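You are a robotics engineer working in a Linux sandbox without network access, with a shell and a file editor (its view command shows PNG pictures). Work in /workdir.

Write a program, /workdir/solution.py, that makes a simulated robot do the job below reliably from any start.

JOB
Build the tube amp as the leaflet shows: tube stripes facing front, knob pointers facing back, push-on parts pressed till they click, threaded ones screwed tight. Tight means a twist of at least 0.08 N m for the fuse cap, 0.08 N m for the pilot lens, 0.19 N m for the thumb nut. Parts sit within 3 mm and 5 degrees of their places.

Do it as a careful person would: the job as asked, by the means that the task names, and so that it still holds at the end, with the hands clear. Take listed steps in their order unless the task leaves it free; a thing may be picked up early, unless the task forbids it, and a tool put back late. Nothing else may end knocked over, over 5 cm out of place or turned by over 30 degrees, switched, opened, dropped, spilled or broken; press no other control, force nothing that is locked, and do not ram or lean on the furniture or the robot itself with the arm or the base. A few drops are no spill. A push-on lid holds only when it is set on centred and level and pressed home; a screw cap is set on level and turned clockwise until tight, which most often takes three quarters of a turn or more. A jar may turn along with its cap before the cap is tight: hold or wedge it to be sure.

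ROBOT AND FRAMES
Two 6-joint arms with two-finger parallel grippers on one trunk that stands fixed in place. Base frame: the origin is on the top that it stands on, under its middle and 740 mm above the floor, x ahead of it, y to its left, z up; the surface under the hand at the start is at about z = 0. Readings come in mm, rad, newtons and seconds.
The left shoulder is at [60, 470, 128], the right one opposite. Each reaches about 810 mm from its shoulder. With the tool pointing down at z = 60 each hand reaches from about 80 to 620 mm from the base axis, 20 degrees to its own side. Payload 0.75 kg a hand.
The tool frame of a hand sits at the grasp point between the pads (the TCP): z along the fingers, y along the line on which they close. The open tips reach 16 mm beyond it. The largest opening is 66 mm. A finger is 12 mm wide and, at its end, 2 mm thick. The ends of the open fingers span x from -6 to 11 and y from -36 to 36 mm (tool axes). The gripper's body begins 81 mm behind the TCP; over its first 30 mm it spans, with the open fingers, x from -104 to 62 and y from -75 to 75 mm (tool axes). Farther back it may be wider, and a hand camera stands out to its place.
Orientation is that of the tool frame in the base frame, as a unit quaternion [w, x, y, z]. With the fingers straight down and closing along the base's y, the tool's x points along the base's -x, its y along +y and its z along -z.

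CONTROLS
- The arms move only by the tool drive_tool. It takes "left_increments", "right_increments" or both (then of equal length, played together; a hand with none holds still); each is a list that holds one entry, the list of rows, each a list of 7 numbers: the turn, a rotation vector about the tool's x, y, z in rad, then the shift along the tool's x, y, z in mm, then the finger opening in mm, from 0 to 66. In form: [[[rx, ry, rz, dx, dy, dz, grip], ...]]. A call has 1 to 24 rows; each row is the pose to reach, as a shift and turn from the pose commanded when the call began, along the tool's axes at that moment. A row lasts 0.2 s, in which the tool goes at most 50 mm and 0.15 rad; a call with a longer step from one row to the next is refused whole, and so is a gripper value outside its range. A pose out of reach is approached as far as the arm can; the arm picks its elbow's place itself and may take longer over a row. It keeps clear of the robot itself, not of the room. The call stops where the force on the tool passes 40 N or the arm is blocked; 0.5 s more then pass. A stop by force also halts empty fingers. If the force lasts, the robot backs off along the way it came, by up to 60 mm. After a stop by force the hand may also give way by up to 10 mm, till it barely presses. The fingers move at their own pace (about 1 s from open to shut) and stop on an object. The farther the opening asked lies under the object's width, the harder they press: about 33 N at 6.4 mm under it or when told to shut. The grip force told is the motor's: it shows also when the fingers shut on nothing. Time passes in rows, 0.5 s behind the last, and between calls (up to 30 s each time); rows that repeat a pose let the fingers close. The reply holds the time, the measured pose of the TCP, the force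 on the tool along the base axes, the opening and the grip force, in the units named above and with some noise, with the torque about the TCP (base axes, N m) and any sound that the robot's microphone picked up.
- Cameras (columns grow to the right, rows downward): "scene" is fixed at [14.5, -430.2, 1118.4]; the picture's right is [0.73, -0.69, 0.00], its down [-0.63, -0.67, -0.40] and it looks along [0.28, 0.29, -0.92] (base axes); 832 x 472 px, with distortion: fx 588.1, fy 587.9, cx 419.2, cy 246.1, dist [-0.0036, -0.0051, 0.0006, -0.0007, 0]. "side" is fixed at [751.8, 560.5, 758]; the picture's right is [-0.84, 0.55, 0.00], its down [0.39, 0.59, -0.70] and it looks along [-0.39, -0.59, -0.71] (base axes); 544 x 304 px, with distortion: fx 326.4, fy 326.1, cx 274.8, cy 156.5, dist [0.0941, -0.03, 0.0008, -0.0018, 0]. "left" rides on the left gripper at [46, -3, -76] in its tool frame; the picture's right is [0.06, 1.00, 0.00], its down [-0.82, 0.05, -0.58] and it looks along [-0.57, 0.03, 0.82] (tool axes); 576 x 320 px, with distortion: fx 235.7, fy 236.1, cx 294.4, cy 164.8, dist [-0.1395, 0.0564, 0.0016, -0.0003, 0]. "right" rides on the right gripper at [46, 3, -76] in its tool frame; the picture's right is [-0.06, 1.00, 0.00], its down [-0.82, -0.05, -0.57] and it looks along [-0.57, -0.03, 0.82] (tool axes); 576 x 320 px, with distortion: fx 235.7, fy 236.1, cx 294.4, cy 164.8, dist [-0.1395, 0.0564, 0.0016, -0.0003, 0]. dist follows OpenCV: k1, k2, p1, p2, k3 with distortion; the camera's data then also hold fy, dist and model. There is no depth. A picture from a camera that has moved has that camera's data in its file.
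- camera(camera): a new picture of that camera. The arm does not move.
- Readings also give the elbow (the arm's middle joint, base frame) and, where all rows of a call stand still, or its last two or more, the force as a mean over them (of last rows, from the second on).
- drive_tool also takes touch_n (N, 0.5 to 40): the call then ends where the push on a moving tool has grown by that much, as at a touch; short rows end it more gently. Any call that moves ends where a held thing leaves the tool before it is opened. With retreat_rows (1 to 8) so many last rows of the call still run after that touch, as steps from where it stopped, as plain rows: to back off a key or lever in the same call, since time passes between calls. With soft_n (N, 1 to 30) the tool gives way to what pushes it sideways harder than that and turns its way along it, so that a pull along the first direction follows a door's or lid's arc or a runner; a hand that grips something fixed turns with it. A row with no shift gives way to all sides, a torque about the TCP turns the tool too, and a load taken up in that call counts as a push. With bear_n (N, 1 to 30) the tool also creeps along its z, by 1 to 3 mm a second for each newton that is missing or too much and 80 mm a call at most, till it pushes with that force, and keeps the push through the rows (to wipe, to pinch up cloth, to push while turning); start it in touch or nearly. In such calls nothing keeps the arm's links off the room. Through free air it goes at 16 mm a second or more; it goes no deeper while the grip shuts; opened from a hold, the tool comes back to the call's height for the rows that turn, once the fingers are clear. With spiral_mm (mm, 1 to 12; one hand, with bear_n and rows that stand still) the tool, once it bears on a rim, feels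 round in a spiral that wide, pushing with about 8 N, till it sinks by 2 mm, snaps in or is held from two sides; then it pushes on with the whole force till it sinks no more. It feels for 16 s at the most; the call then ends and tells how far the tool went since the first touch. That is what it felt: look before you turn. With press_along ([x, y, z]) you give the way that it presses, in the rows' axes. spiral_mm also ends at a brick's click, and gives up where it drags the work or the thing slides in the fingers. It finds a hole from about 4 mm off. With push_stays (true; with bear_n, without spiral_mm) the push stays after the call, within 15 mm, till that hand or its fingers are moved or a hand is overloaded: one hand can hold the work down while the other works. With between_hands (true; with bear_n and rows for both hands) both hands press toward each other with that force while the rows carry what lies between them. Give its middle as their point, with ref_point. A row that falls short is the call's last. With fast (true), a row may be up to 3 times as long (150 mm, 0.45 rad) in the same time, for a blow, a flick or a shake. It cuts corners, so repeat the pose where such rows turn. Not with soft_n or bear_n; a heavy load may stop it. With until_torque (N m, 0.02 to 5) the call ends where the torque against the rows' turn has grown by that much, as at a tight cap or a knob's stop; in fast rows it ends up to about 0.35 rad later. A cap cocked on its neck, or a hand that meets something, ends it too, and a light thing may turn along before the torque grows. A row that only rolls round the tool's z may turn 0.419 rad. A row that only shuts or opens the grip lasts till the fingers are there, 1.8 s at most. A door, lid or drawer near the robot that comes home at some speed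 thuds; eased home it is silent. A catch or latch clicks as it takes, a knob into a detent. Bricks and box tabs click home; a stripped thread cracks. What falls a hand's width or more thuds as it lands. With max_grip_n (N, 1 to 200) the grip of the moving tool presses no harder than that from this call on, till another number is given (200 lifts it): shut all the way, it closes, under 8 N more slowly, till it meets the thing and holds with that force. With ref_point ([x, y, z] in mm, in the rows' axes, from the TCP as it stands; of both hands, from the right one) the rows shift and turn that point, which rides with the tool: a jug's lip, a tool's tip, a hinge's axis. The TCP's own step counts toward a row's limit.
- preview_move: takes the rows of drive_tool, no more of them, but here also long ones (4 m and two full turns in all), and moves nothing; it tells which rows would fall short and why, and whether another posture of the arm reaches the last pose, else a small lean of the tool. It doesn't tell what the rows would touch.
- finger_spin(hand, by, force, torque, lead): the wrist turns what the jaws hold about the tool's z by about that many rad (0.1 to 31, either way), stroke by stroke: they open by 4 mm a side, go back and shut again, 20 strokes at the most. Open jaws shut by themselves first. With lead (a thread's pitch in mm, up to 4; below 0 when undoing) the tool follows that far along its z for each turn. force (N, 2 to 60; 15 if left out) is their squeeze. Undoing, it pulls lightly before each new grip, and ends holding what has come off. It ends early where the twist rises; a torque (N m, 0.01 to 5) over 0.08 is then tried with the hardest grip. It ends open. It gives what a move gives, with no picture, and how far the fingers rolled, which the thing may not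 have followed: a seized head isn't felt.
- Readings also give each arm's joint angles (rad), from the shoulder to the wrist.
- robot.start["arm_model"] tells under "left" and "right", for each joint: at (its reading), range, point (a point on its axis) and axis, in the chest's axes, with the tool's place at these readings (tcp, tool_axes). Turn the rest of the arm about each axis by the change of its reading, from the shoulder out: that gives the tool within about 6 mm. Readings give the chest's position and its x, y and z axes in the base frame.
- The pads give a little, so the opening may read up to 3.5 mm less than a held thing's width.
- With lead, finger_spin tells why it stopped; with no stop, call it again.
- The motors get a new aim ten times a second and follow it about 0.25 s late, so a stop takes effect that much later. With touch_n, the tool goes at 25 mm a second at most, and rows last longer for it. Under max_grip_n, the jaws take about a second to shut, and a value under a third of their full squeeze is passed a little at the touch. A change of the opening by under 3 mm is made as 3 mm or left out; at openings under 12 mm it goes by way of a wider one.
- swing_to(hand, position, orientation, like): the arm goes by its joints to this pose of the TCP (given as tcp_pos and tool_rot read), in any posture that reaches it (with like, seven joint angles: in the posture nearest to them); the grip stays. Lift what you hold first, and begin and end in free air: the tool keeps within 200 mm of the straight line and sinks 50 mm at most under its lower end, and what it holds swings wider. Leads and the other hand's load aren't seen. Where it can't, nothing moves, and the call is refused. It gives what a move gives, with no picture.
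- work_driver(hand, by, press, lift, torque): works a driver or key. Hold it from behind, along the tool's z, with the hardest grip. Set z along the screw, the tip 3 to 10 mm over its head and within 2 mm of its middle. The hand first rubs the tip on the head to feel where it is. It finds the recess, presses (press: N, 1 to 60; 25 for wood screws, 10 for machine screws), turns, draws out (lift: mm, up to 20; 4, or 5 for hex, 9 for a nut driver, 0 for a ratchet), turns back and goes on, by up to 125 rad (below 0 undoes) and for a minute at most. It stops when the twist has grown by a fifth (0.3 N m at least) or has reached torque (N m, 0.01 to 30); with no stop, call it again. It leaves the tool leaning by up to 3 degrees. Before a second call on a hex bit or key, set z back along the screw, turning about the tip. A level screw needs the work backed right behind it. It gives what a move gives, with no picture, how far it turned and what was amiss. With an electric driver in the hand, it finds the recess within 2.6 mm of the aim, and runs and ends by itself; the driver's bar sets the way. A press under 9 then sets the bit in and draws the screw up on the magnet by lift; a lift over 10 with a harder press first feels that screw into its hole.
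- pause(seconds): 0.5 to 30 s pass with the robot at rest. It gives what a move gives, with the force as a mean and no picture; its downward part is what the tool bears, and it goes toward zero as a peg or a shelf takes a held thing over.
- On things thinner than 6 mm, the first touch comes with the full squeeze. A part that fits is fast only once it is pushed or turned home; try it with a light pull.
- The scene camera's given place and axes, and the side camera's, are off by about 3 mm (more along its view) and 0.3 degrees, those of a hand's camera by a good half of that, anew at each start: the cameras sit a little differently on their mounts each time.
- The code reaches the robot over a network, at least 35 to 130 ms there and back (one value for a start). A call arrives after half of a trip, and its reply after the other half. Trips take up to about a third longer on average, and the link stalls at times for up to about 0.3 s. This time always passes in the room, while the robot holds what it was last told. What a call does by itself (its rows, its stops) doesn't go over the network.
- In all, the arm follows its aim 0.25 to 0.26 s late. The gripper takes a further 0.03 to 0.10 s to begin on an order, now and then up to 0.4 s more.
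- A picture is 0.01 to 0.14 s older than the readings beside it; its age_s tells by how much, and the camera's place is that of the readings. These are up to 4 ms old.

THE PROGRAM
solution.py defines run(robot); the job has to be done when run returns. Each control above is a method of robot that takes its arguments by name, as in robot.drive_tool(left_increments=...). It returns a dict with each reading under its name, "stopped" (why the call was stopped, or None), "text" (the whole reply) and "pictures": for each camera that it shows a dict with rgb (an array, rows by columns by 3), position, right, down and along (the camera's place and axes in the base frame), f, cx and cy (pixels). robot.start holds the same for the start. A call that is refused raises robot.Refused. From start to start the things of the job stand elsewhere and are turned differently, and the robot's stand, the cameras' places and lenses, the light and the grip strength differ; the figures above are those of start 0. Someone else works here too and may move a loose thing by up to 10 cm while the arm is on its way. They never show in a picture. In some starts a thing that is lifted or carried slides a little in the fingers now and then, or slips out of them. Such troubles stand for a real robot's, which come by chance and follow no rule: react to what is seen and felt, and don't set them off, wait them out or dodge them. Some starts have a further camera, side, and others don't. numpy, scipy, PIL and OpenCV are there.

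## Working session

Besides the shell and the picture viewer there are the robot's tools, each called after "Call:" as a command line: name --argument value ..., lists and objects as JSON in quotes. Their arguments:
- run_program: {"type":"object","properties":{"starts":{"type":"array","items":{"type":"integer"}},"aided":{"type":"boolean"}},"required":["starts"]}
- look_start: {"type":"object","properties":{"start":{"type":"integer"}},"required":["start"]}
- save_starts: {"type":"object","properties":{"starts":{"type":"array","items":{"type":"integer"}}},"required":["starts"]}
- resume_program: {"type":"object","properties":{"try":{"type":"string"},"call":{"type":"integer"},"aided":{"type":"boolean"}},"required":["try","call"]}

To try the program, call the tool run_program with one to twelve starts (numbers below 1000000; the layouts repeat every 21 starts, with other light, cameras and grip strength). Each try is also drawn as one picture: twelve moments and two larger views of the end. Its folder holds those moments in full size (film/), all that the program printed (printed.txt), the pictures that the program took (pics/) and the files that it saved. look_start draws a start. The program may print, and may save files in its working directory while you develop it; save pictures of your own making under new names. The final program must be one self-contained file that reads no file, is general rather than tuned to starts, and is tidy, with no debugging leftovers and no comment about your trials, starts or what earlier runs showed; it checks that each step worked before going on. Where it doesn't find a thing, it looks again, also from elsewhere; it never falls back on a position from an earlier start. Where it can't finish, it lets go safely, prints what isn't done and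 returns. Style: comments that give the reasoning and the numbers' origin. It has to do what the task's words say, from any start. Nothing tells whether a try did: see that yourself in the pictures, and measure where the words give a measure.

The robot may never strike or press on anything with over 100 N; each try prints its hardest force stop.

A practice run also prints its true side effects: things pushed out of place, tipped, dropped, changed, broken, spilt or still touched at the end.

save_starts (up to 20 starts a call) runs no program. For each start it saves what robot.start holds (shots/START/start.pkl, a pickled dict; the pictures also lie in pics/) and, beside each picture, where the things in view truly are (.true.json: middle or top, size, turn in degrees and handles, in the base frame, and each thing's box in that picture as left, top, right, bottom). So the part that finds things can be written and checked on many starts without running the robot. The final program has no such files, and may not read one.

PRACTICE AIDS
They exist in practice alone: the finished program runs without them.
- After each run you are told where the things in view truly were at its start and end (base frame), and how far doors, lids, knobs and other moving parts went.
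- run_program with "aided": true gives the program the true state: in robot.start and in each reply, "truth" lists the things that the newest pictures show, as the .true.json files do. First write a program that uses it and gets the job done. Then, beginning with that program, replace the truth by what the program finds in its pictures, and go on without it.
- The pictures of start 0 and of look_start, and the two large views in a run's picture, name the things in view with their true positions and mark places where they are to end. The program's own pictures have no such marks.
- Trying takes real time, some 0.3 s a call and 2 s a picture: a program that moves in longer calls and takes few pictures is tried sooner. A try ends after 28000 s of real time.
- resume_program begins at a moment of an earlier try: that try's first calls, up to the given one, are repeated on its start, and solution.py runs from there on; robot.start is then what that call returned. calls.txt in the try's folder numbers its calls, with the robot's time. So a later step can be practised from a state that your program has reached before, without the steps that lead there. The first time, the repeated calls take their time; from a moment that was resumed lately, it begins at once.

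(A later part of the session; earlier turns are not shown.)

View /workdir/v/sc0.png

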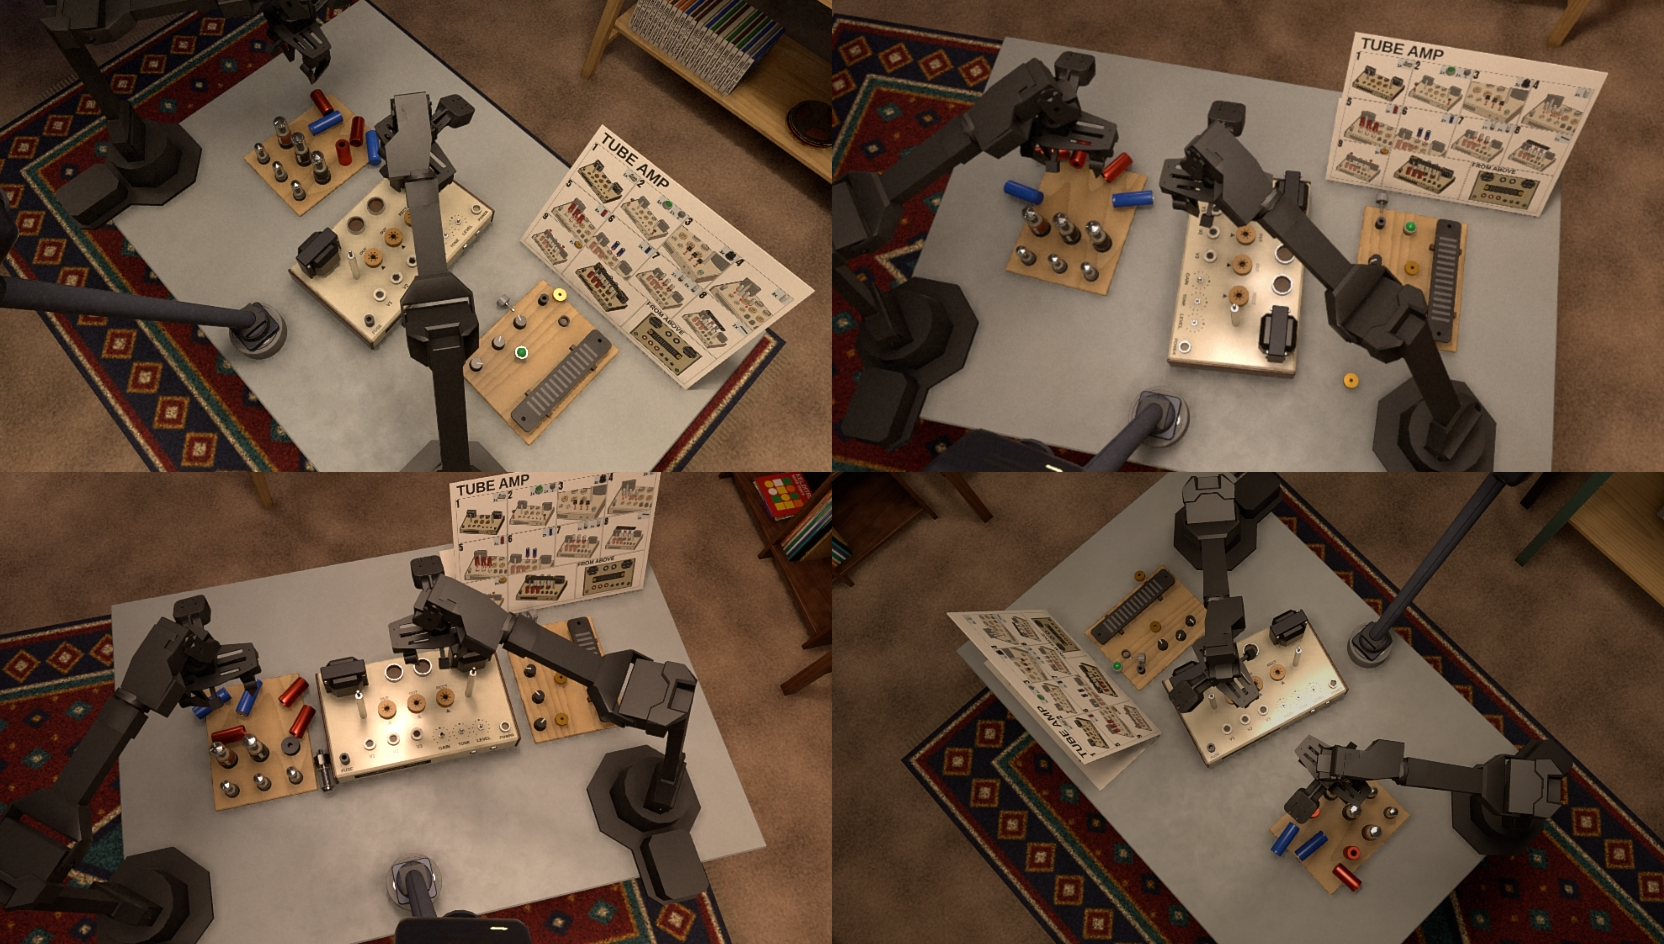

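View /workdir/v/leaf.png

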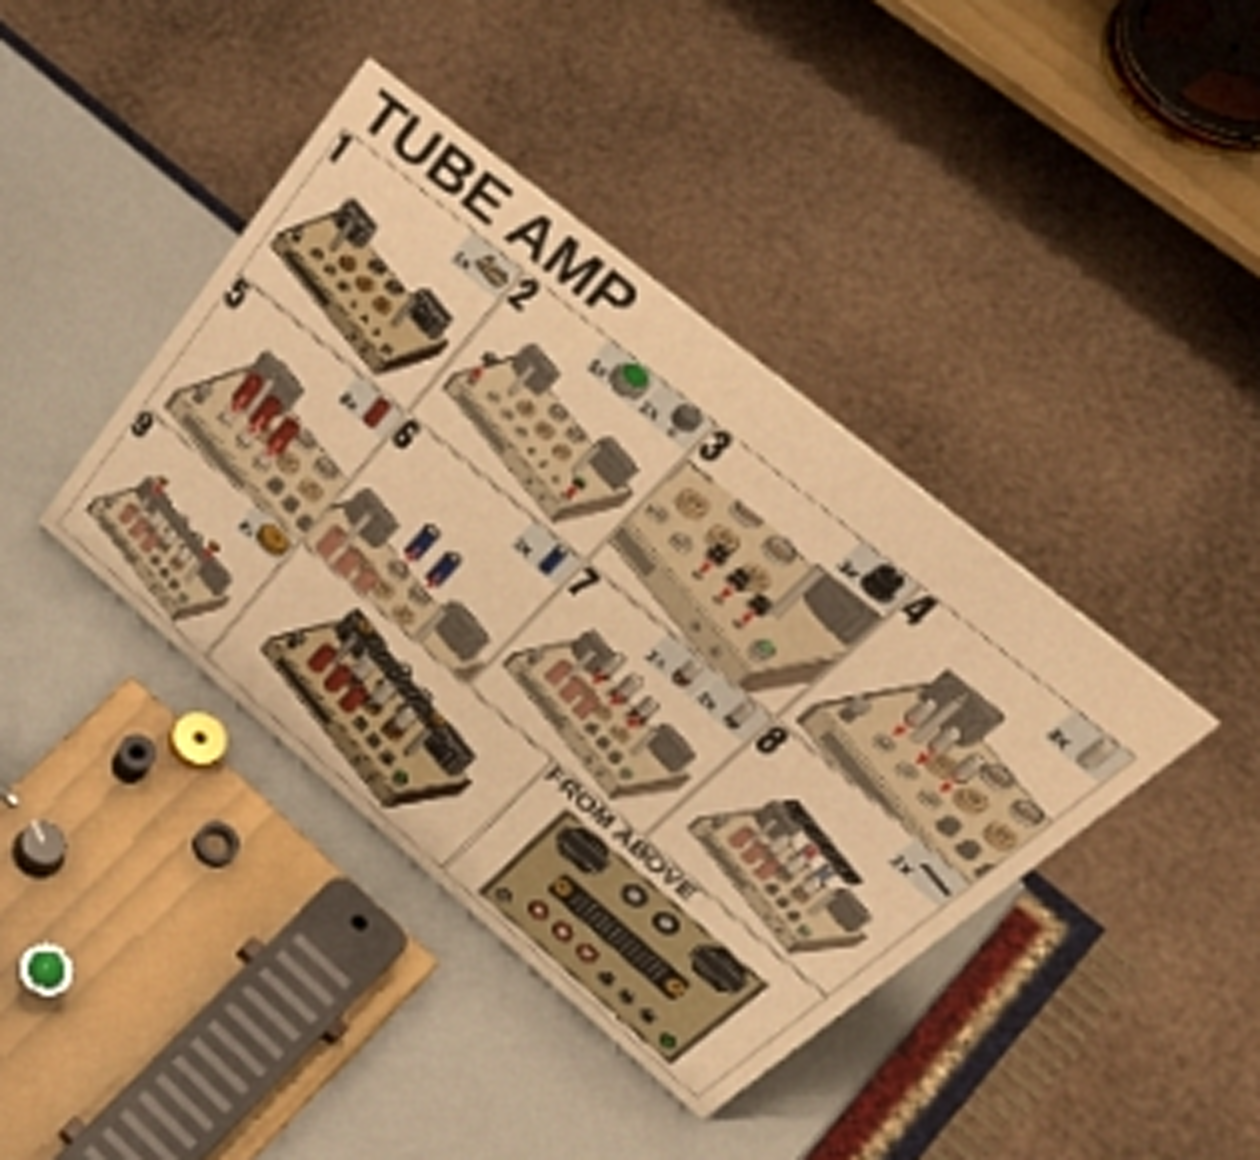

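View /workdir/v/sc1.png

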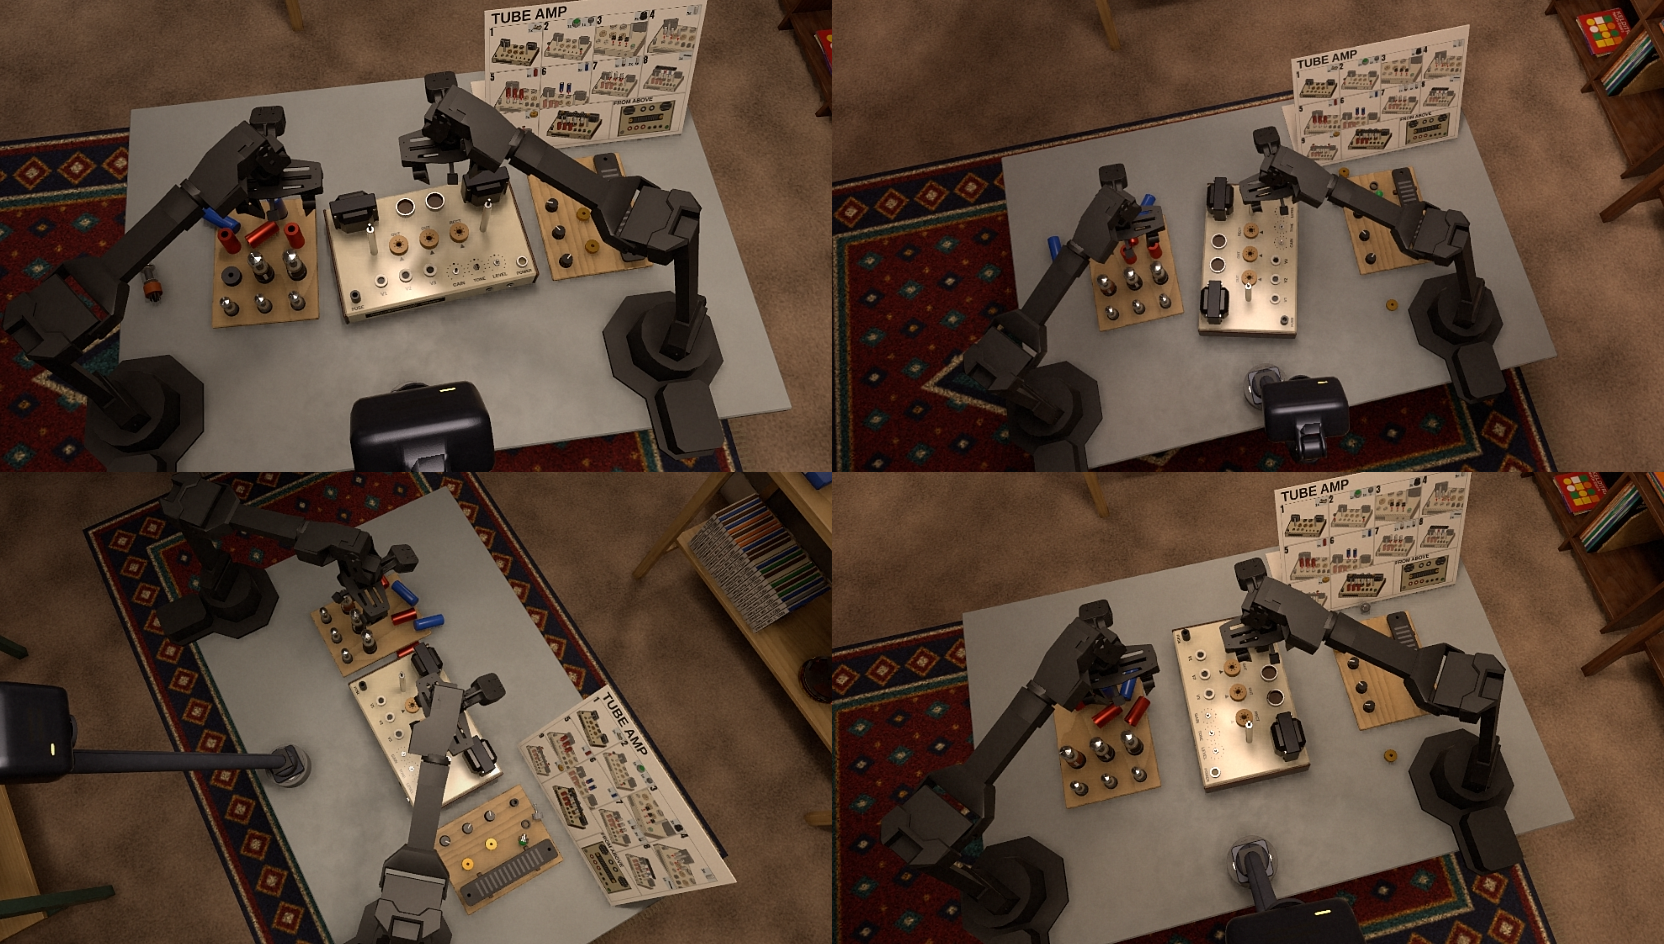

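View /workdir/v/sc2.png

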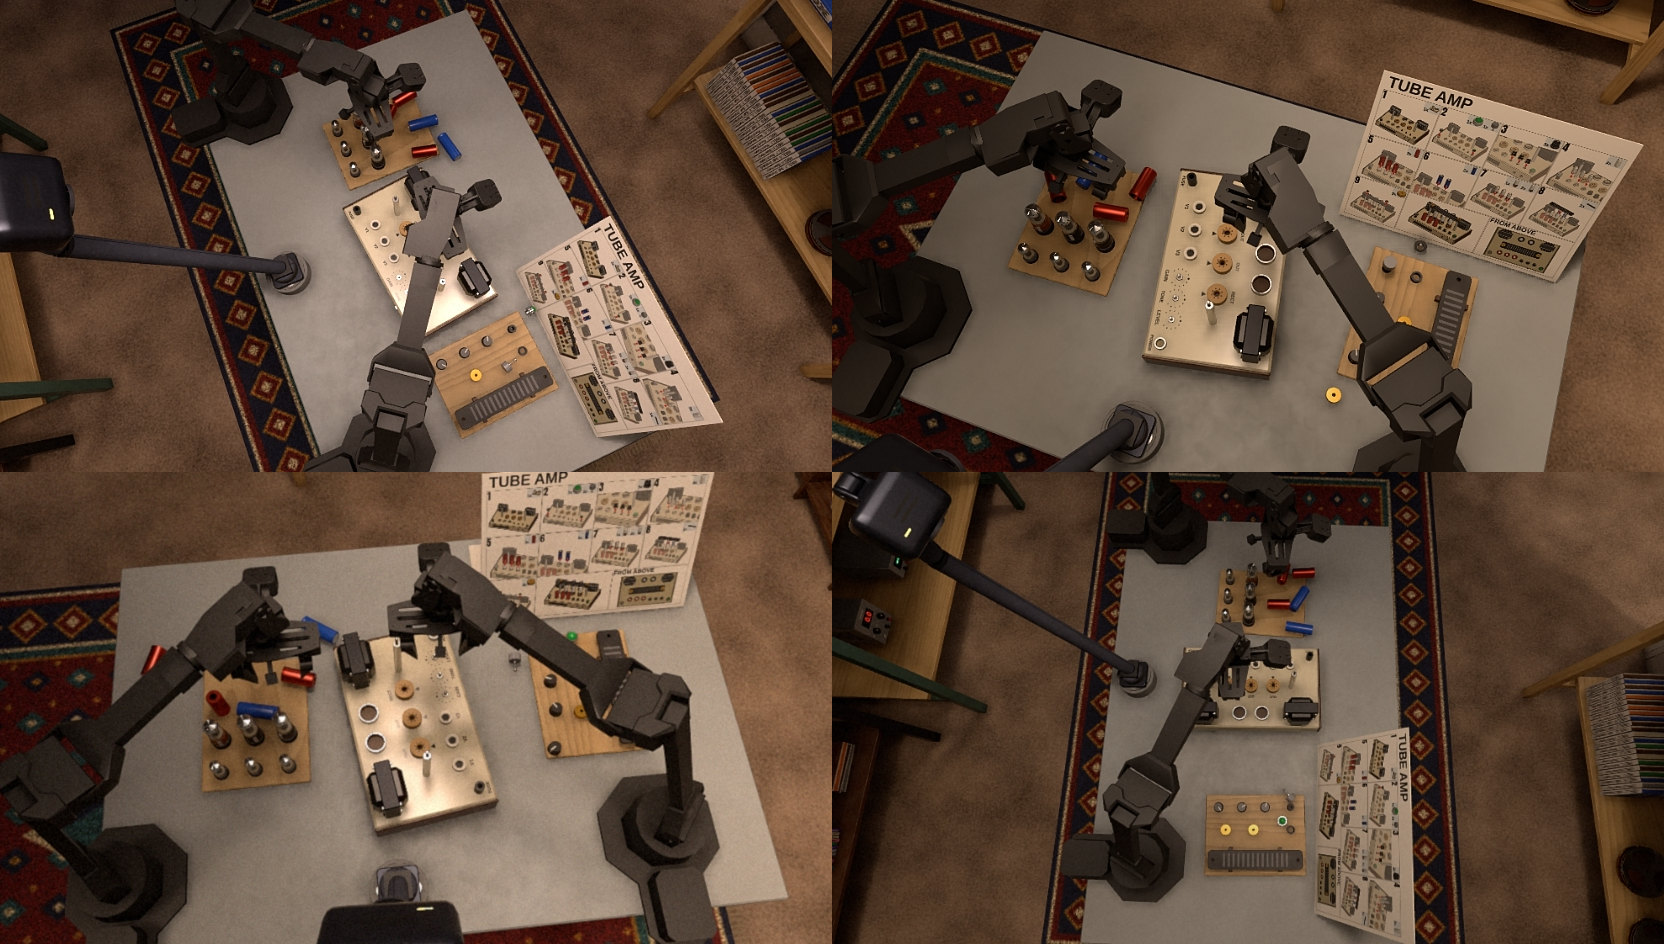

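View /workdir/v/sc3.png

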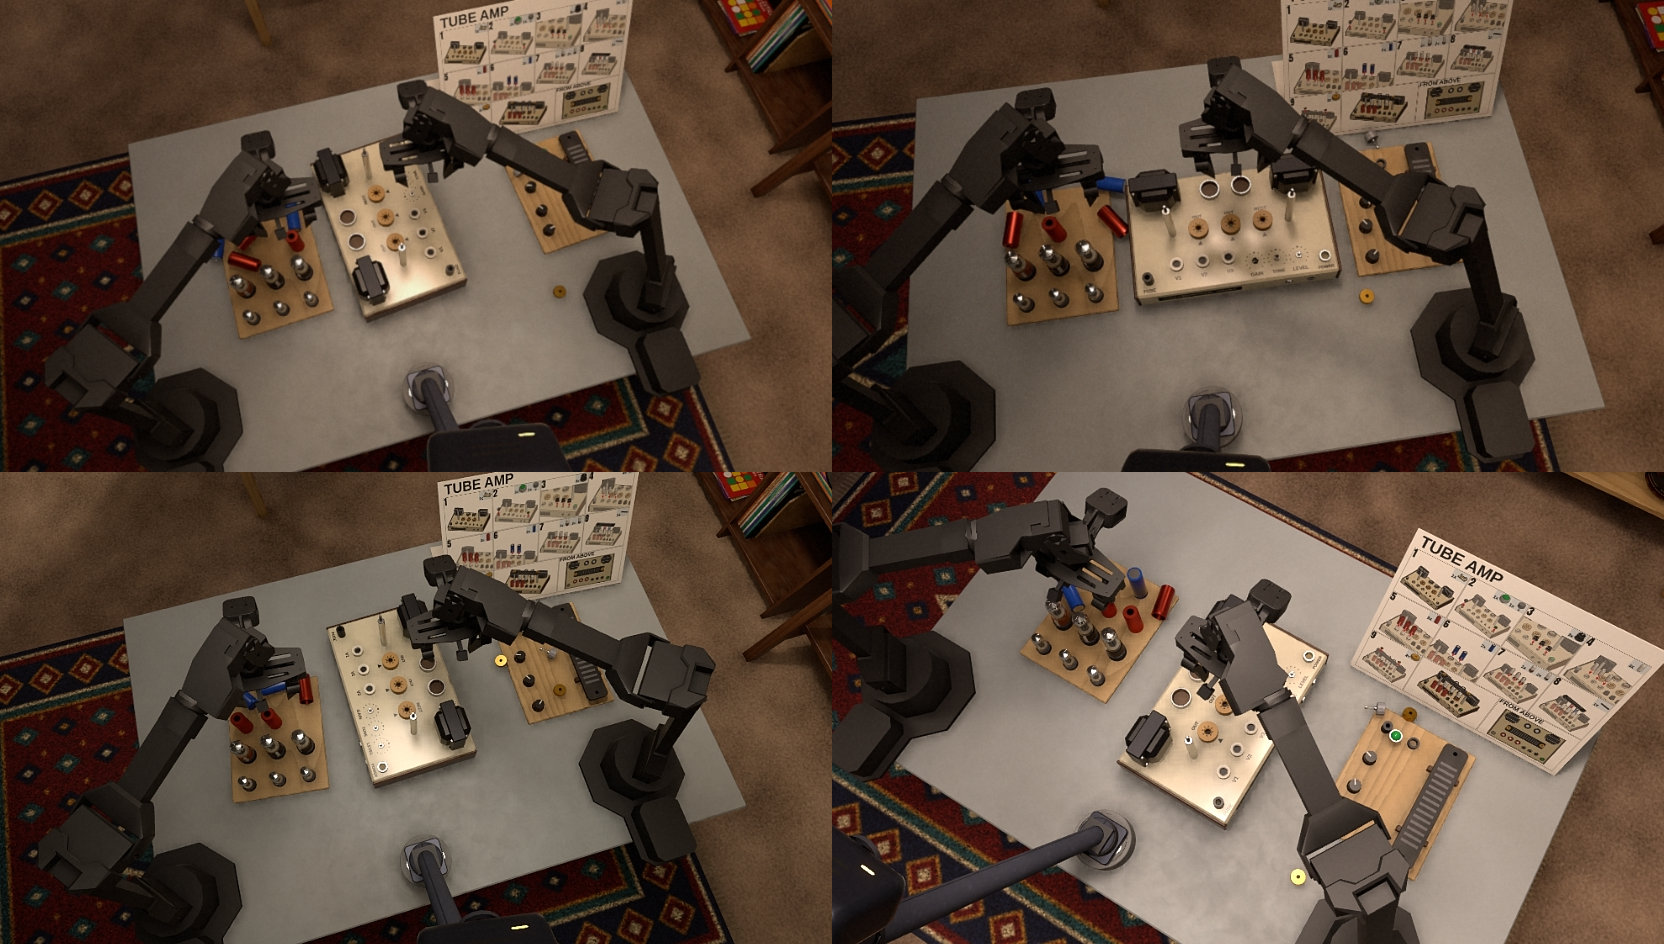

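View /workdir/v/sc4.png

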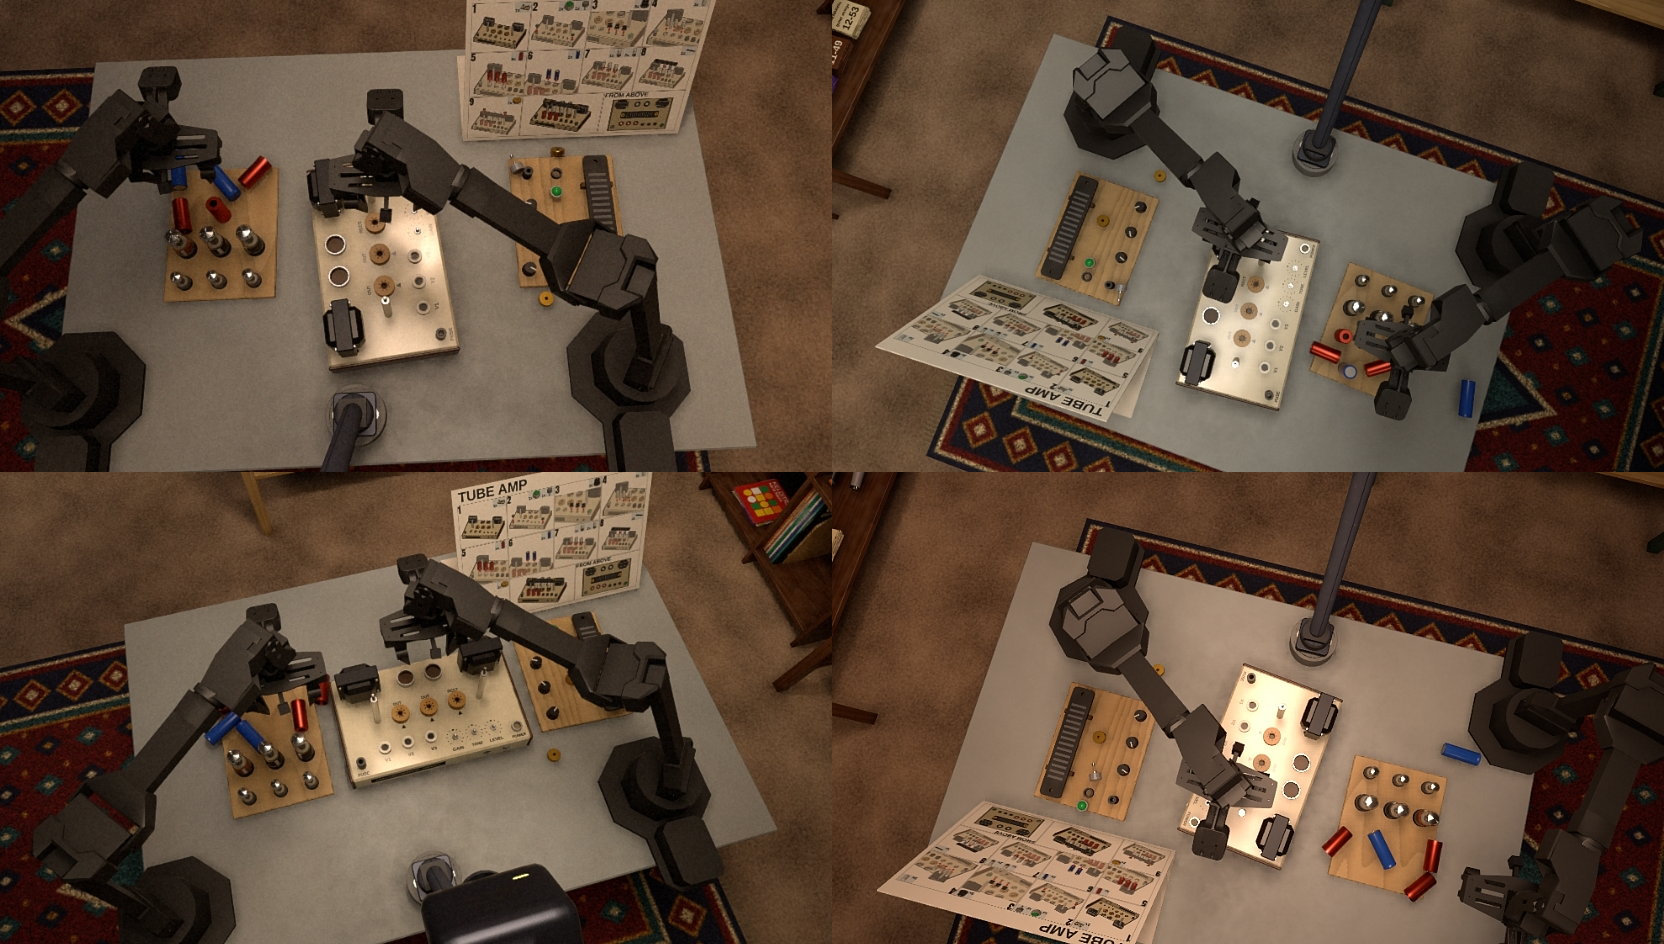

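Call:
save_starts --starts '[20,21,22,23,25,42,44,46]'

```text
shots/20: start.pkl, pics/000_scene.true.json, pics/000_right.true.json, pics/000_left.true.json, pics/000_side.true.json
shots/21: start.pkl, pics/000_scene.true.json, pics/000_right.true.json, pics/000_left.true.json, pics/000_side.true.json
shots/22: start.pkl, pics/000_scene.true.json, pics/000_right.true.json, pics/000_left.true.json, pics/000_side.true.json
shots/23: start.pkl, pics/000_scene.true.json, pics/000_right.true.json, pics/000_left.true.json, pics/000_side.true.json
shots/25: start.pkl, pics/000_scene.true.json, pics/000_right.true.json, pics/000_left.true.json, pics/000_side.true.json
shots/42: start.pkl, pics/000_scene.true.json, pics/000_right.true.json, pics/000_left.true.json, pics/000_side.true.json
shots/44: start.pkl, pics/000_scene.true.json, pics/000_right.true.json, pics/000_left.true.json, pics/000_side.true.json
shots/46: start.pkl, pics/000_scene.true.json, pics/000_right.true.json, pics/000_left.true.json, pics/000_side.true.json
```

```bash
cd /workdir; cat > tt.py <<'EOF'
import json,glob,sys
def truth(i):
    seen={}
    for c in ('scene','left','right','side'):
        try: t=json.load(open(f'shots/{i}/pics/000_{c}.true.json'))
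        except: continue
        for x in t['things']: seen[(x['name'],tuple(x['centre']))]=x
    return list(seen.values())
if __name__=='__main__':
  for i in list(range(24))+[25]:
    T=truth(i)
    ab={'tube shield':'S','filter capacitor':'C','power tube':'P','rectifier tube':'R','small tube':'t','amp knob':'k'}
    s=f'{i}: '
    for n in ('filter capacitor','tube shield','power tube','rectifier tube'):
        for x in T:
            if x['name']==n: s+=f"{ab[n]}({x['centre'][0]:.0f},{x['centre'][1]:.0f},{x['centre'][2]:.0f} y{x['yaw']:.0f}{' L' if x['tilt']>20 else ''}) "
    oth=set(x['name'] for x in T)-set(ab)-{'amp chassis','tube guard'}
    print(s,oth or '', 'side' if glob.glob(f'shots/{i}/pics/000_side.png') else '')
EOF
python3 tt.py
```

```text
0: C(398,279,22 y79 L) C(432,157,22 y144 L) S(435,213,23 y-47 L) S(427,325,23 y166 L) S(372,183,39 y-90) P(308,245,56 y-65) P(308,183,56 y-125) R(308,307,52 y-75)   side
1: C(387,148,22 y15 L) C(362,360,19 y-110 L) S(455,329,23 y-160 L) S(466,276,22 y0 L) S(447,196,23 y55 L) P(296,246,56 y-69) P(292,184,56 y-129) R(300,308,52 y-79)   side
2: C(428,249,22 y-120 L) C(429,324,22 y-155 L) S(418,159,23 y-138 L) S(352,297,23 y-177 L) S(352,151,23 y-123 L) P(308,245,56 y-65) P(242,126,15 y91 L) R(308,307,52 y-75)   side
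3: C(424,237,22 y85 L) C(456,186,22 y-78 L) S(372,307,39 y-90) S(415,338,23 y-179 L) S(372,183,39 y-90) P(308,245,56 y-65) P(308,183,56 y-125) R(308,307,52 y-75)   side
4: C(415,327,22 y141 L) C(421,212,46 y-92) S(361,307,39 y-92) S(376,247,23 y32 L) S(356,183,39 y-92) P(295,248,56 y-67) P(292,186,56 y-127) R(306,463,15 y103 L)   side
5: C(425,415,14 y-85 L) C(486,190,19 y55 L) S(432,234,23 y95 L) S(372,245,39 y-90) S(372,183,39 y-90) P(308,245,56 y-65) P(308,183,56 y-125) R(308,307,52 y-75)   side
6: C(470,169,22 y29 L) C(455,270,22 y17 L) S(416,342,23 y180 L) S(390,125,15 y-90 L) S(421,212,23 y82 L) P(308,245,56 y-65) P(308,183,56 y-125) R(308,307,52 y-75)   side
7: C(437,170,22 y64 L) C(421,214,46 y-90) S(424,266,23 y-159 L) S(376,227,23 y26 L) S(368,163,23 y45 L) P(293,246,56 y-65) P(293,184,56 y-125) R(294,308,52 y-75)   side
8: C(494,151,14 y9 L) C(457,236,22 y-95 L) S(440,323,23 y-79 L) S(379,288,23 y-47 L) S(426,161,23 y75 L) P(308,245,56 y-65) P(308,183,56 y-125) R(308,307,52 y-75)   side
9: C(438,341,22 y146 L) C(429,272,22 y82 L) S(376,325,23 y129 L) S(359,199,23 y9 L) S(436,165,23 y-96 L) P(298,250,56 y-62) P(301,188,56 y-122) R(294,312,52 y-72)   side
10: C(355,236,22 y166 L) C(522,114,14 y145 L) S(372,307,39 y-90) S(481,441,15 y72 L) S(418,157,23 y164 L) P(308,245,56 y-65) P(308,183,56 y-125) R(308,307,52 y-75)   side
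11: C(442,165,22 y81 L) C(441,255,22 y150 L) S(452,339,23 y-82 L) S(395,337,23 y166 L) S(382,236,23 y91 L) P(301,250,56 y-67) P(299,188,56 y-127) R(304,312,52 y-77)   side
12: C(413,351,22 y-105 L) C(433,186,22 y-91 L) S(408,285,23 y-143 L) S(353,303,23 y-32 L) S(364,190,39 y-87) P(298,249,56 y-62) P(301,187,56 y-122) R(295,311,52 y-72)   side
13: C(459,283,22 y-77 L) C(460,150,22 y-18 L) S(388,326,23 y80 L) S(372,245,39 y-90) S(380,139,22 y-123 L) P(308,245,56 y-65) P(308,183,56 y-125) R(308,307,52 y-75)   side
14: C(445,285,22 y124 L) C(445,204,22 y-179 L) S(375,292,39 y-97) S(368,231,39 y-97) S(421,150,23 y-7 L) P(304,238,56 y-72) P(296,177,56 y-132) R(312,300,52 y-82)   side
15: C(358,324,22 y-32 L) C(432,213,46 y-90) S(432,158,23 y-75 L) S(368,244,39 y-90) S(368,182,39 y-90) P(304,244,56 y-65) P(304,182,56 y-125) R(304,306,52 y-75)   side
16: C(463,330,22 y-82 L) C(433,244,22 y-51 L) S(368,317,23 y-79 L) S(372,245,39 y-90) S(449,186,23 y-129 L) P(308,245,56 y-65) P(308,183,56 y-125) R(308,307,52 y-75)   side
17: C(401,480,14 y-79 L) C(430,213,46 y-92) S(410,161,23 y0 L) S(401,281,23 y-142 L) S(365,185,39 y-92) P(303,249,56 y-67) P(301,187,56 y-127) R(305,311,52 y-77)   side
18: C(400,335,22 y33 L) C(365,279,22 y120 L) S(446,325,23 y-175 L) S(438,123,15 y-105 L) S(386,179,23 y-93 L) P(308,245,56 y-65) P(308,183,56 y-125) R(308,307,52 y-75)   side
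19: C(391,238,22 y-50 L) C(158,359,14 y-4 L) S(378,341,23 y91 L) S(443,329,23 y-128 L) S(398,147,23 y55 L) P(308,245,56 y-65) P(308,183,56 y-125) R(308,307,52 y-75)   side
20: C(366,142,14 y41 L) C(423,393,22 y-56 L) S(378,515,15 y75 L) S(352,237,23 y-113 L) S(419,313,23 y-174 L) P(293,298,56 y-65) P(293,236,56 y-125) R(293,360,52 y-75)   side
21: C(398,279,22 y79 L) C(432,157,22 y144 L) S(435,213,23 y-47 L) S(427,325,23 y166 L) S(372,183,39 y-90) P(308,245,56 y-65) P(308,183,56 y-125) R(308,307,52 y-75)   side
22: C(387,148,22 y15 L) C(362,360,19 y-110 L) S(455,329,23 y-160 L) S(466,276,22 y0 L) S(447,196,23 y55 L) P(296,246,56 y-69) P(292,184,56 y-129) R(300,308,52 y-79)   side
23: C(428,249,22 y-120 L) C(429,324,22 y-155 L) S(418,159,23 y-138 L) S(352,297,23 y-177 L) S(352,151,23 y-123 L) P(308,245,56 y-65) P(242,126,15 y91 L) R(308,307,52 y-75)   side
25: C(415,327,22 y141 L) C(421,212,46 y-92) S(361,307,39 y-92) S(376,247,23 y32 L) S(356,183,39 y-92) P(295,248,56 y-67) P(292,186,56 y-127) R(306,463,15 y103 L)   side
```

Call:
look_start --start 2

```text
time: 0.0
left_tcp_pos: [341.0, 242.2, 247.5]
left_tool_rot: [-0.004, 0.001, 1.0, 0.003]
left_ft_force: [-0.6, 0.7, -0.6]
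left_wrist_torque: [-0.02, -0.04, 0.0]
left_width: 66.0
left_grasp_force: 0.0
left_joint angles: [0.681, 0.017, 0.0, 1.485, 0.002, 1.649, 0.679]
left_elbow: [110.0, 429.0, 427.1]
right_tcp_pos: [333.8, -118.1, 246.4]
right_tool_rot: [-0.004, 0.0, 1.0, -0.004]
right_ft_force: [0.2, 0.7, 0.3]
right_wrist_torque: [-0.03, 0.03, 0.02]
right_width: 66.0
right_grasp_force: 0.0
right_joint angles: [0.909, 0.326, 0.0, 1.066, 0.002, 1.759, 0.909]
right_elbow: [154.1, -348.9, 393.1]
chest position: [-0.1, 0.0, 127.8]
chest axes: [[1.0, 0.0, 0.0], [0.0, 1.0, 0.0], [0.0, 0.0, 1.0]]
pictures: runs/003_start2/pics/000_scene.png, runs/003_start2/pics/000_right.png, runs/003_start2/pics/000_left.png, runs/003_start2/pics/000_side.png
```

View /workdir/runs/003_start2/pics/000_scene.png

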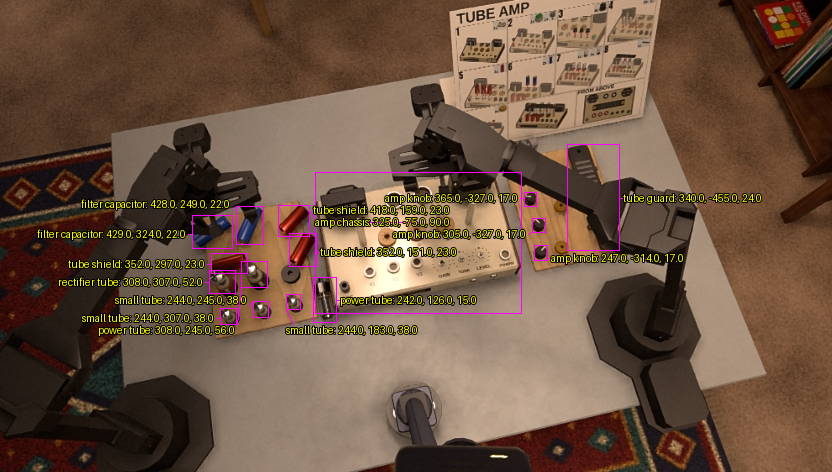

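```bash
cd /workdir; ls -R runs pics | head -30; python3 -c "
import pickle
for i in list(range(24))+[25,42,44,46]:
    s=pickle.load(open(f'shots/{i}/start.pkl','rb'))
    p=s['pictures']
    print(i,[round(x) for x in s['left_tcp_pos']],[round(x) for x in s['right_tcp_pos']],p['scene']['position'].round(),p['scene']['f'],p['scene']['rgb'].shape[:2],p['left']['f'],p['left']['rgb'].shape[:2],p['left']['dist'][:2],p['right']['f'],p['side']['position'].round(), s['arm_model']['left']['point'][1])
"; which gcc g++ cc; python3 --version; python3 -c "import numba" ; python3 -c "import mujoco"; python3 -c "import matplotlib"
```

```text
pics:

runs:
003_start2

runs/003_start2:
pics

runs/003_start2/pics:
000_left.json
000_left.png
000_right.json
000_right.png
000_scene.json
000_scene.png
000_side.json
000_side.png
0 [370, 260, 249] [350, -58, 246] [  14. -430. 1118.] 588.1 (472, 832) 235.7 (320, 576) [-0.1395  0.0564] 235.7 [752. 560. 758.] [60.0, 470.0, 0.0]
1 [313, 166, 296] [285, -56, 286] [ -72. -170. 1169.] 652.2 (472, 832) 235.7 (320, 576) [-0.1395  0.0564] 235.7 [ 898. -761. 1198.] [60.0, 470.0, 0.0]
2 [341, 242, 248] [334, -118, 246] [ -85.   16. 1141.] 593.8 (472, 832) 235.7 (320, 576) [-0.1395  0.0564] 235.7 [-353. -815. 1181.] [60.0, 470.0, 0.0]
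3 [322, 149, 248] [337, -110, 268] [ 521.  149. 1493.] 652.2 (472, 832) 235.7 (320, 576) [-0.1395  0.0564] 235.7 [-335. -695. 1245.] [60.0, 470.0, 0.0]
4 [311, 170, 248] [337, -109, 246] [-171.    7. 1184.] 652.2 (472, 832) 235.7 (320, 576) [-0.1395  0.0564] 235.7 [-129. -642.  998.] [60.0, 470.0, 0.0]
5 [290, 204, 302] [339, -104, 247] [-177.   77. 1501.] 652.2 (472, 832) 235.7 (320, 576) [-0.1395  0.0564] 235.7 [-331.  606.  709.] [60.0, 470.0, 0.0]
6 [313, 165, 247] [332, -124, 247] [ 192. -299. 1189.] 491.8 (472, 832) 235.7 (320, 576) [-0.1395  0.0564] 235.7 [-249. -766. 1273.] [60.0, 470.0, 0.0]
7 [322, 150, 248] [335, -114, 248] [ -62.   22. 1125.] 538.6 (472, 832) 235.7 (320, 576) [-0.1395  0.0564] 235.7 [-137. -768.  835.] [60.0, 470.0, 0.0]
8 [309, 173, 248] [340, -98, 246] [ 202. -316. 1172.] 484.5 (472, 832) 235.7 (320, 576) [-0.1395  0.0564] 235.7 [-170. -738.  842.] [60.0, 470.0, 0.0]
9 [311, 170, 248] [334, -119, 247] [ -25. -224. 1162.] 652.2 (472, 832) 235.7 (320, 576) [-0.1395  0.0564] 235.7 [-206. -750.  815.] [60.0, 470.0, 0.0]
10 [320, 152, 248] [341, -97, 247] [-130.  -19. 1165.] 652.2 (472, 832) 235.7 (320, 576) [-0.1395  0.0564] 235.7 [-406. -805. 1156.] [60.0, 470.0, 0.0]
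11 [354, 224, 248] [280, -76, 283] [ 331. -367. 1139.] 430.1 (472, 832) 235.7 (320, 576) [-0.1395  0.0564] 235.7 [-268. -716.  745.] [60.0, 470.0, 0.0]
12 [312, 169, 249] [344, -85, 247] [ -68.   38. 1121.] 544.3 (472, 832) 235.7 (320, 576) [-0.1395  0.0564] 235.7 [-224. -730.  761.] [60.0, 470.0, 0.0]
13 [314, 164, 271] [344, -86, 246] [-103.  -49. 1132.] 641.2 (472, 832) 235.7 (320, 576) [-0.1395  0.0564] 235.7 [1047. -484. 1219.] [60.0, 470.0, 0.0]
14 [307, 179, 287] [325, -141, 248] [ -48.   27. 1103.] 529.4 (472, 832) 235.7 (320, 576) [-0.1395  0.0564] 235.7 [-216. -974. 1080.] [60.0, 470.0, 0.0]
15 [303, 184, 249] [276, -90, 285] [  21. -282. 1163.] 652.2 (472, 832) 235.7 (320, 576) [-0.1395  0.0564] 235.7 [ 994. -456.  772.] [60.0, 470.0, 0.0]
16 [347, 235, 248] [280, -75, 278] [ -62. -104. 1150.] 652.2 (472, 832) 235.7 (320, 576) [-0.1395  0.0564] 235.7 [-503. -916.  975.] [60.0, 470.0, 0.0]
17 [352, 227, 249] [279, -78, 270] [ 398.  -13. 1234.] 556.6 (472, 832) 235.7 (320, 576) [-0.1395  0.0564] 235.7 [-299.  642.  750.] [60.0, 470.0, 0.0]
18 [312, 169, 247] [345, -80, 246] [-118.   61. 1126.] 578.7 (472, 832) 235.7 (320, 576) [-0.1395  0.0564] 235.7 [-271. -641.  871.] [60.0, 470.0, 0.0]
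19 [407, 366, 249] [345, -81, 247] [ 378.  -38. 1197.] 561.2 (472, 832) 235.7 (320, 576) [-0.1395  0.0564] 235.7 [-253.  449.  925.] [60.0, 470.0, 0.0]
20 [310, 352, 249] [290, -12, 246] [-235. -302. 1490.] 652.2 (472, 832) 235.7 (320, 576) [-0.1395  0.0564] 235.7 [ 883.  -38. 1044.] [60.0, 470.0, 0.0]
21 [312, 168, 248] [340, -98, 246] [ 228. -231. 1194.] 498.6 (472, 832) 235.7 (320, 576) [-0.1395  0.0564] 235.7 [-382. -946. 1049.] [60.0, 470.0, 0.0]
22 [304, 182, 248] [280, -77, 275] [-183.  173. 1480.] 652.2 (472, 832) 235.7 (320, 576) [-0.1395  0.0564] 235.7 [-240. -606.  935.] [60.0, 470.0, 0.0]
23 [317, 157, 247] [283, -66, 276] [-261.   75. 1443.] 652.2 (472, 832) 235.7 (320, 576) [-0.1395  0.0564] 235.7 [ 911. -361.  914.] [60.0, 470.0, 0.0]
25 [307, 178, 280] [340, -100, 268] [-233.  123. 1527.] 652.2 (472, 832) 235.7 (320, 576) [-0.1395  0.0564] 235.7 [-144. -705.  940.] [60.0, 470.0, 0.0]
42 [365, 275, 248] [349, -62, 246] [-134. -391. 1465.] 652.2 (472, 832) 235.7 (320, 576) [-0.1395  0.0564] 235.7 [-220. -703.  852.] [60.0, 470.0, 0.0]
44 [373, 269, 247] [274, -96, 296] [ -86. -157. 1146.] 652.2 (472, 832) 235.7 (320, 576) [-0.1395  0.0564] 235.7 [-318. -971. 1070.] [60.0, 470.0, 0.0]
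46 [347, 235, 248] [345, -82, 246] [  71. -160. 1248.] 652.2 (472, 832) 235.7 (320, 576) [-0.1395  0.0564] 235.7 [-424. -683. 1273.] [60.0, 470.0, 0.0]
Python 3.13.15which: no gcc in (/usr/local/sbin:/usr/local/bin:/usr/sbin:/usr/bin:/sbin:/bin)
which: no g++ in (/usr/local/sbin:/usr/local/bin:/usr/sbin:/usr/bin:/sbin:/bin)
which: no cc in (/usr/local/sbin:/usr/local/bin:/usr/sbin:/usr/bin:/sbin:/bin)
Traceback (most recent call last):
  File "<string>", line 1, in <module>
    import numba
ModuleNotFoundError: No module named 'numba'
Traceback (most recent call last):
  File "<string>", line 1, in <module>
    import matplotlib
ModuleNotFoundError: No module named 'matplotlib'
```

```bash
cd /workdir; cat > lib0.py <<'EOF'
import numpy as np, pickle, time, os
from scipy.spatial.transform import Rotation as Rot
def q2R(q): return Rot.from_quat([q[1],q[2],q[3],q[0]]).as_matrix()
def R2q(R):
    q=Rot.from_matrix(R).as_quat(); return [float(q[3]),float(q[0]),float(q[1]),float(q[2])]
DOWN=np.diag([-1.,1,-1])
def Rz(d): return Rot.from_euler('z',d,degrees=True).as_matrix()
def Ry(d): return Rot.from_euler('y',d,degrees=True).as_matrix()
def Rx(d): return Rot.from_euler('x',d,degrees=True).as_matrix()
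def ori(yaw=0,pitch=0): return Rz(yaw)@Ry(pitch)@DOWN   # pitch>0: fingers point back toward robot (camera looks straighter down)
class X:
    def __init__(s,robot):
        s.r=robot; s.last=robot.start; s.grip={'left':66.,'right':66.}; s.log=[]
    def pose(s,h): return np.array(s.last[h+'_tcp_pos']),q2R(s.last[h+'_tool_rot'])
    def go(s,h,p,R,grip=None,step=40,**kw):
        if grip is not None: s.grip[h]=grip
        p0,R0=s.pose(h)
        d=R0.T@(np.array(p,float)-p0); w=Rot.from_matrix(R0.T@R).as_rotvec()
        n=int(max(1,np.ceil(np.linalg.norm(d)/step),np.ceil(np.linalg.norm(w)/0.14)))
        if n>24:
            f=24/n; d=d*f; w=w*f; more=True; n=24
        else: more=False
        rows=[[*map(float,w*(i+1)/n),*map(float,d*(i+1)/n),float(s.grip[h])] for i in range(n)]
        t=time.time()
        s.last=s.r.drive_tool(**{h+'_increments':[rows]},**kw)
        p1,R1=s.pose(h)
        print('go',h,np.round(p),'->',p1,'rot err',np.degrees(Rot.from_matrix(R1@R.T).as_rotvec()).round(1),'F',s.last[h+'_ft_force'],s.last['stopped'],list(s.last.get('pictures',{})),round(time.time()-t,2))
        if more and not s.last['stopped']: s.go(h,p,R)
    def pic(s,c,tag=''):
        t=time.time()
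        r=s.r.camera(camera=c)
        s.log.append((tag,c,{k:v for k,v in r.items()},{k:v for k,v in s.last.items() if k!='pictures'}))
        print('pic',len(s.log)-1,c,tag,round(time.time()-t,2))
        return r
    def save(s): pickle.dump(s.log,open('log.pkl','wb'))
EOF
cat > body.py <<'EOF'
def run(robot):
    x=X(robot)
    print([a for a in dir(robot) if not a.startswith('_')])
    x.go('right',[300,-330,250],ori(0,0)); print(x.last['text'])
    r=x.pic('right','leaf0'); print(r['text'], r.keys())
    x.go('right',[400,-400,250],ori(0,-30))
    x.pic('right','leaf1')
    x.pic('scene','sc')
    x.go('right',[300,-330,150],ori(0,30))
    x.pic('right','board')
    x.go('right',[340,-370,100],ori(0,20))
    x.pic('right','board2')
    x.go('right',[300,-330,250],ori(0,0))
    x.go('right',[300,-70,250],ori(0,35))
    x.pic('right','chassis')
    x.go('left',[300,245,200],ori(0,30))
    x.pic('left','tubes')
    x.save()
EOF
cat lib0.py body.py > solution.py
```

```text
(no output)
```

Call:
run_program --starts '[2]' --aided true

```text
start 2: the program ran to its end; ended at 13 s after 14 calls; force stops 0; side effects: none; picture: runs/004_start2/film.png
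truly, at the start (base frame, mm): amp chassis middle [325.0, -75.0, 90.0], turned -90.0 degrees; tube guard middle [340.0, -455.0, 24.0], turned 0.0 degrees; small tube middle [244.0, 307.0, 38.0], turned -90.0 degrees; tube shield middle [418.0, 159.0, 23.0], turned -138.0 degrees; small tube middle [244.0, 245.0, 38.0], turned -90.0 degrees; tube shield middle [352.0, 297.0, 23.0], turned -177.0 degrees; small tube middle [244.0, 183.0, 38.0], turned -90.0 degrees; tube shield middle [352.0, 151.0, 23.0], turned -123.0 degrees; power tube middle [308.0, 245.0, 56.0], turned -65.0 degrees; power tube middle [242.0, 126.0, 15.0], turned 91.0 degrees; rectifier tube middle [308.0, 307.0, 52.0], turned -75.0 degrees; filter capacitor middle [428.0, 249.0, 22.0], turned -120.0 degrees; filter capacitor middle [429.0, 324.0, 22.0], turned -155.0 degrees; amp knob middle [247.0, -314.0, 17.0], turned -143.0 degrees; amp knob middle [305.0, -327.0, 17.0], turned -60.0 degrees; amp knob middle [365.0, -327.0, 17.0], turned -20.0 degrees
truly, at the end (base frame, mm): amp chassis middle [325.0, -75.0, 90.0], turned -90.0 degrees; tube guard middle [340.0, -455.0, 24.0], turned 0.0 degrees; small tube middle [244.0, 307.0, 38.0], turned -90.0 degrees; tube shield middle [418.0, 159.0, 23.0], turned -138.0 degrees; small tube middle [244.0, 245.0, 38.0], turned -90.0 degrees; tube shield middle [352.0, 297.0, 23.0], turned -177.0 degrees; small tube middle [244.0, 183.0, 38.0], turned -90.0 degrees; tube shield middle [352.0, 151.0, 23.0], turned -123.0 degrees; power tube middle [308.0, 245.0, 56.0], turned -65.0 degrees; power tube middle [242.0, 126.0, 15.0], turned 91.0 degrees; rectifier tube middle [308.0, 307.0, 52.0], turned -75.0 degrees; filter capacitor middle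 [428.0, 249.0, 22.0], turned -120.0 degrees; filter capacitor middle [429.0, 324.0, 22.0], turned -155.0 degrees; amp knob middle [247.0, -314.0, 17.0], turned -143.0 degrees; amp knob middle [305.0, -327.0, 17.0], turned -60.0 degrees; amp knob middle [365.0, -327.0, 17.0], turned -20.0 degrees
['Refused', 'start']
go right [ 300 -330  250] -> [ 300.9 -327.9  248.3] rot err [ 0.2  0.3 -0.1] F [5.6, 5.2, 4.0] None [] 1.53
time: 1.8
left_tcp_pos: [341.1, 242.2, 247.5]
left_tool_rot: [-0.004, 0.001, 1.0, 0.003]
left_ft_force: [1.3, -0.4, 0.3]
left_wrist_torque: [0.06, 0.09, -0.01]
left_width: 66.0
left_grasp_force: 0.1
left_joint angles: [0.681, 0.017, 0.0, 1.485, 0.002, 1.649, 0.679]
left_elbow: [110.0, 429.0, 427.1]
right_tcp_pos: [300.9, -327.9, 248.3]
right_tool_rot: [-0.003, 0.001, 1.0, 0.002]
right_ft_force: [5.6, 5.2, 4.0]
right_wrist_torque: [-0.14, 0.13, -0.01]
right_width: 66.0
right_grasp_force: 0.1
right_joint angles: [0.529, -0.26, 0.0, 1.78, 0.005, 1.623, 0.531]
right_elbow: [43.0, -480.1, 433.0]
right joints allow a turn about the tool's z of: [2.443, -3.491]
chest position: [-0.1, 0.0, 127.8]
chest axes: [[1.0, 0.0, 0.0], [0.0, 1.0, 0.0], [0.0, 0.0, 1.0]]
pic 0 right leaf0 0.8
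taken dict_keys(['stopped', 'text', 'taken', 'truth', 'pictures'])
go right [ 400 -400  250] -> [ 398.3 -400.9  248.7] rot err [0.6 0.9 0.1] F [8.0, 2.7, 3.5] None [] 1.18
pic 1 right leaf1 0.97
pic 2 scene sc 0.96
go right [ 300 -330  150] -> [ 303.6 -333.6  152.7] rot err [-0.1 -2.3 -0.2] F [-6.3, -3.9, -1.6] None [] 1.74
pic 3 right board 0.7
go right [ 340 -370  100] -> [ 339.  -365.5  103.1] rot err [0.3 0.8 0.3] F [1.6, 0.5, 3.9] None [] 0.92
pic 4 right board2 0.66
go right [ 300 -330  250] -> [ 301.5 -331.9  237.7] rot err [-0.9  1.3 -0.2] F [0.9, 0.1, -4.9] None [] 1.19
go right [300 -70 250] -> [298.4 -92.6 257.1] rot err [ 0.4 -4.6 -0.5] F [-11.8, -12.7, -8.0] None [] 2.2
pic 5 right chassis 0.72
go left [300 245 200] -> [301.5 244.6 205.5] rot err [-0.3 -1.3  0.1] F [0.8, -1.2, 3.2] None [] 1.23
pic 6 left tubes 0.71
```

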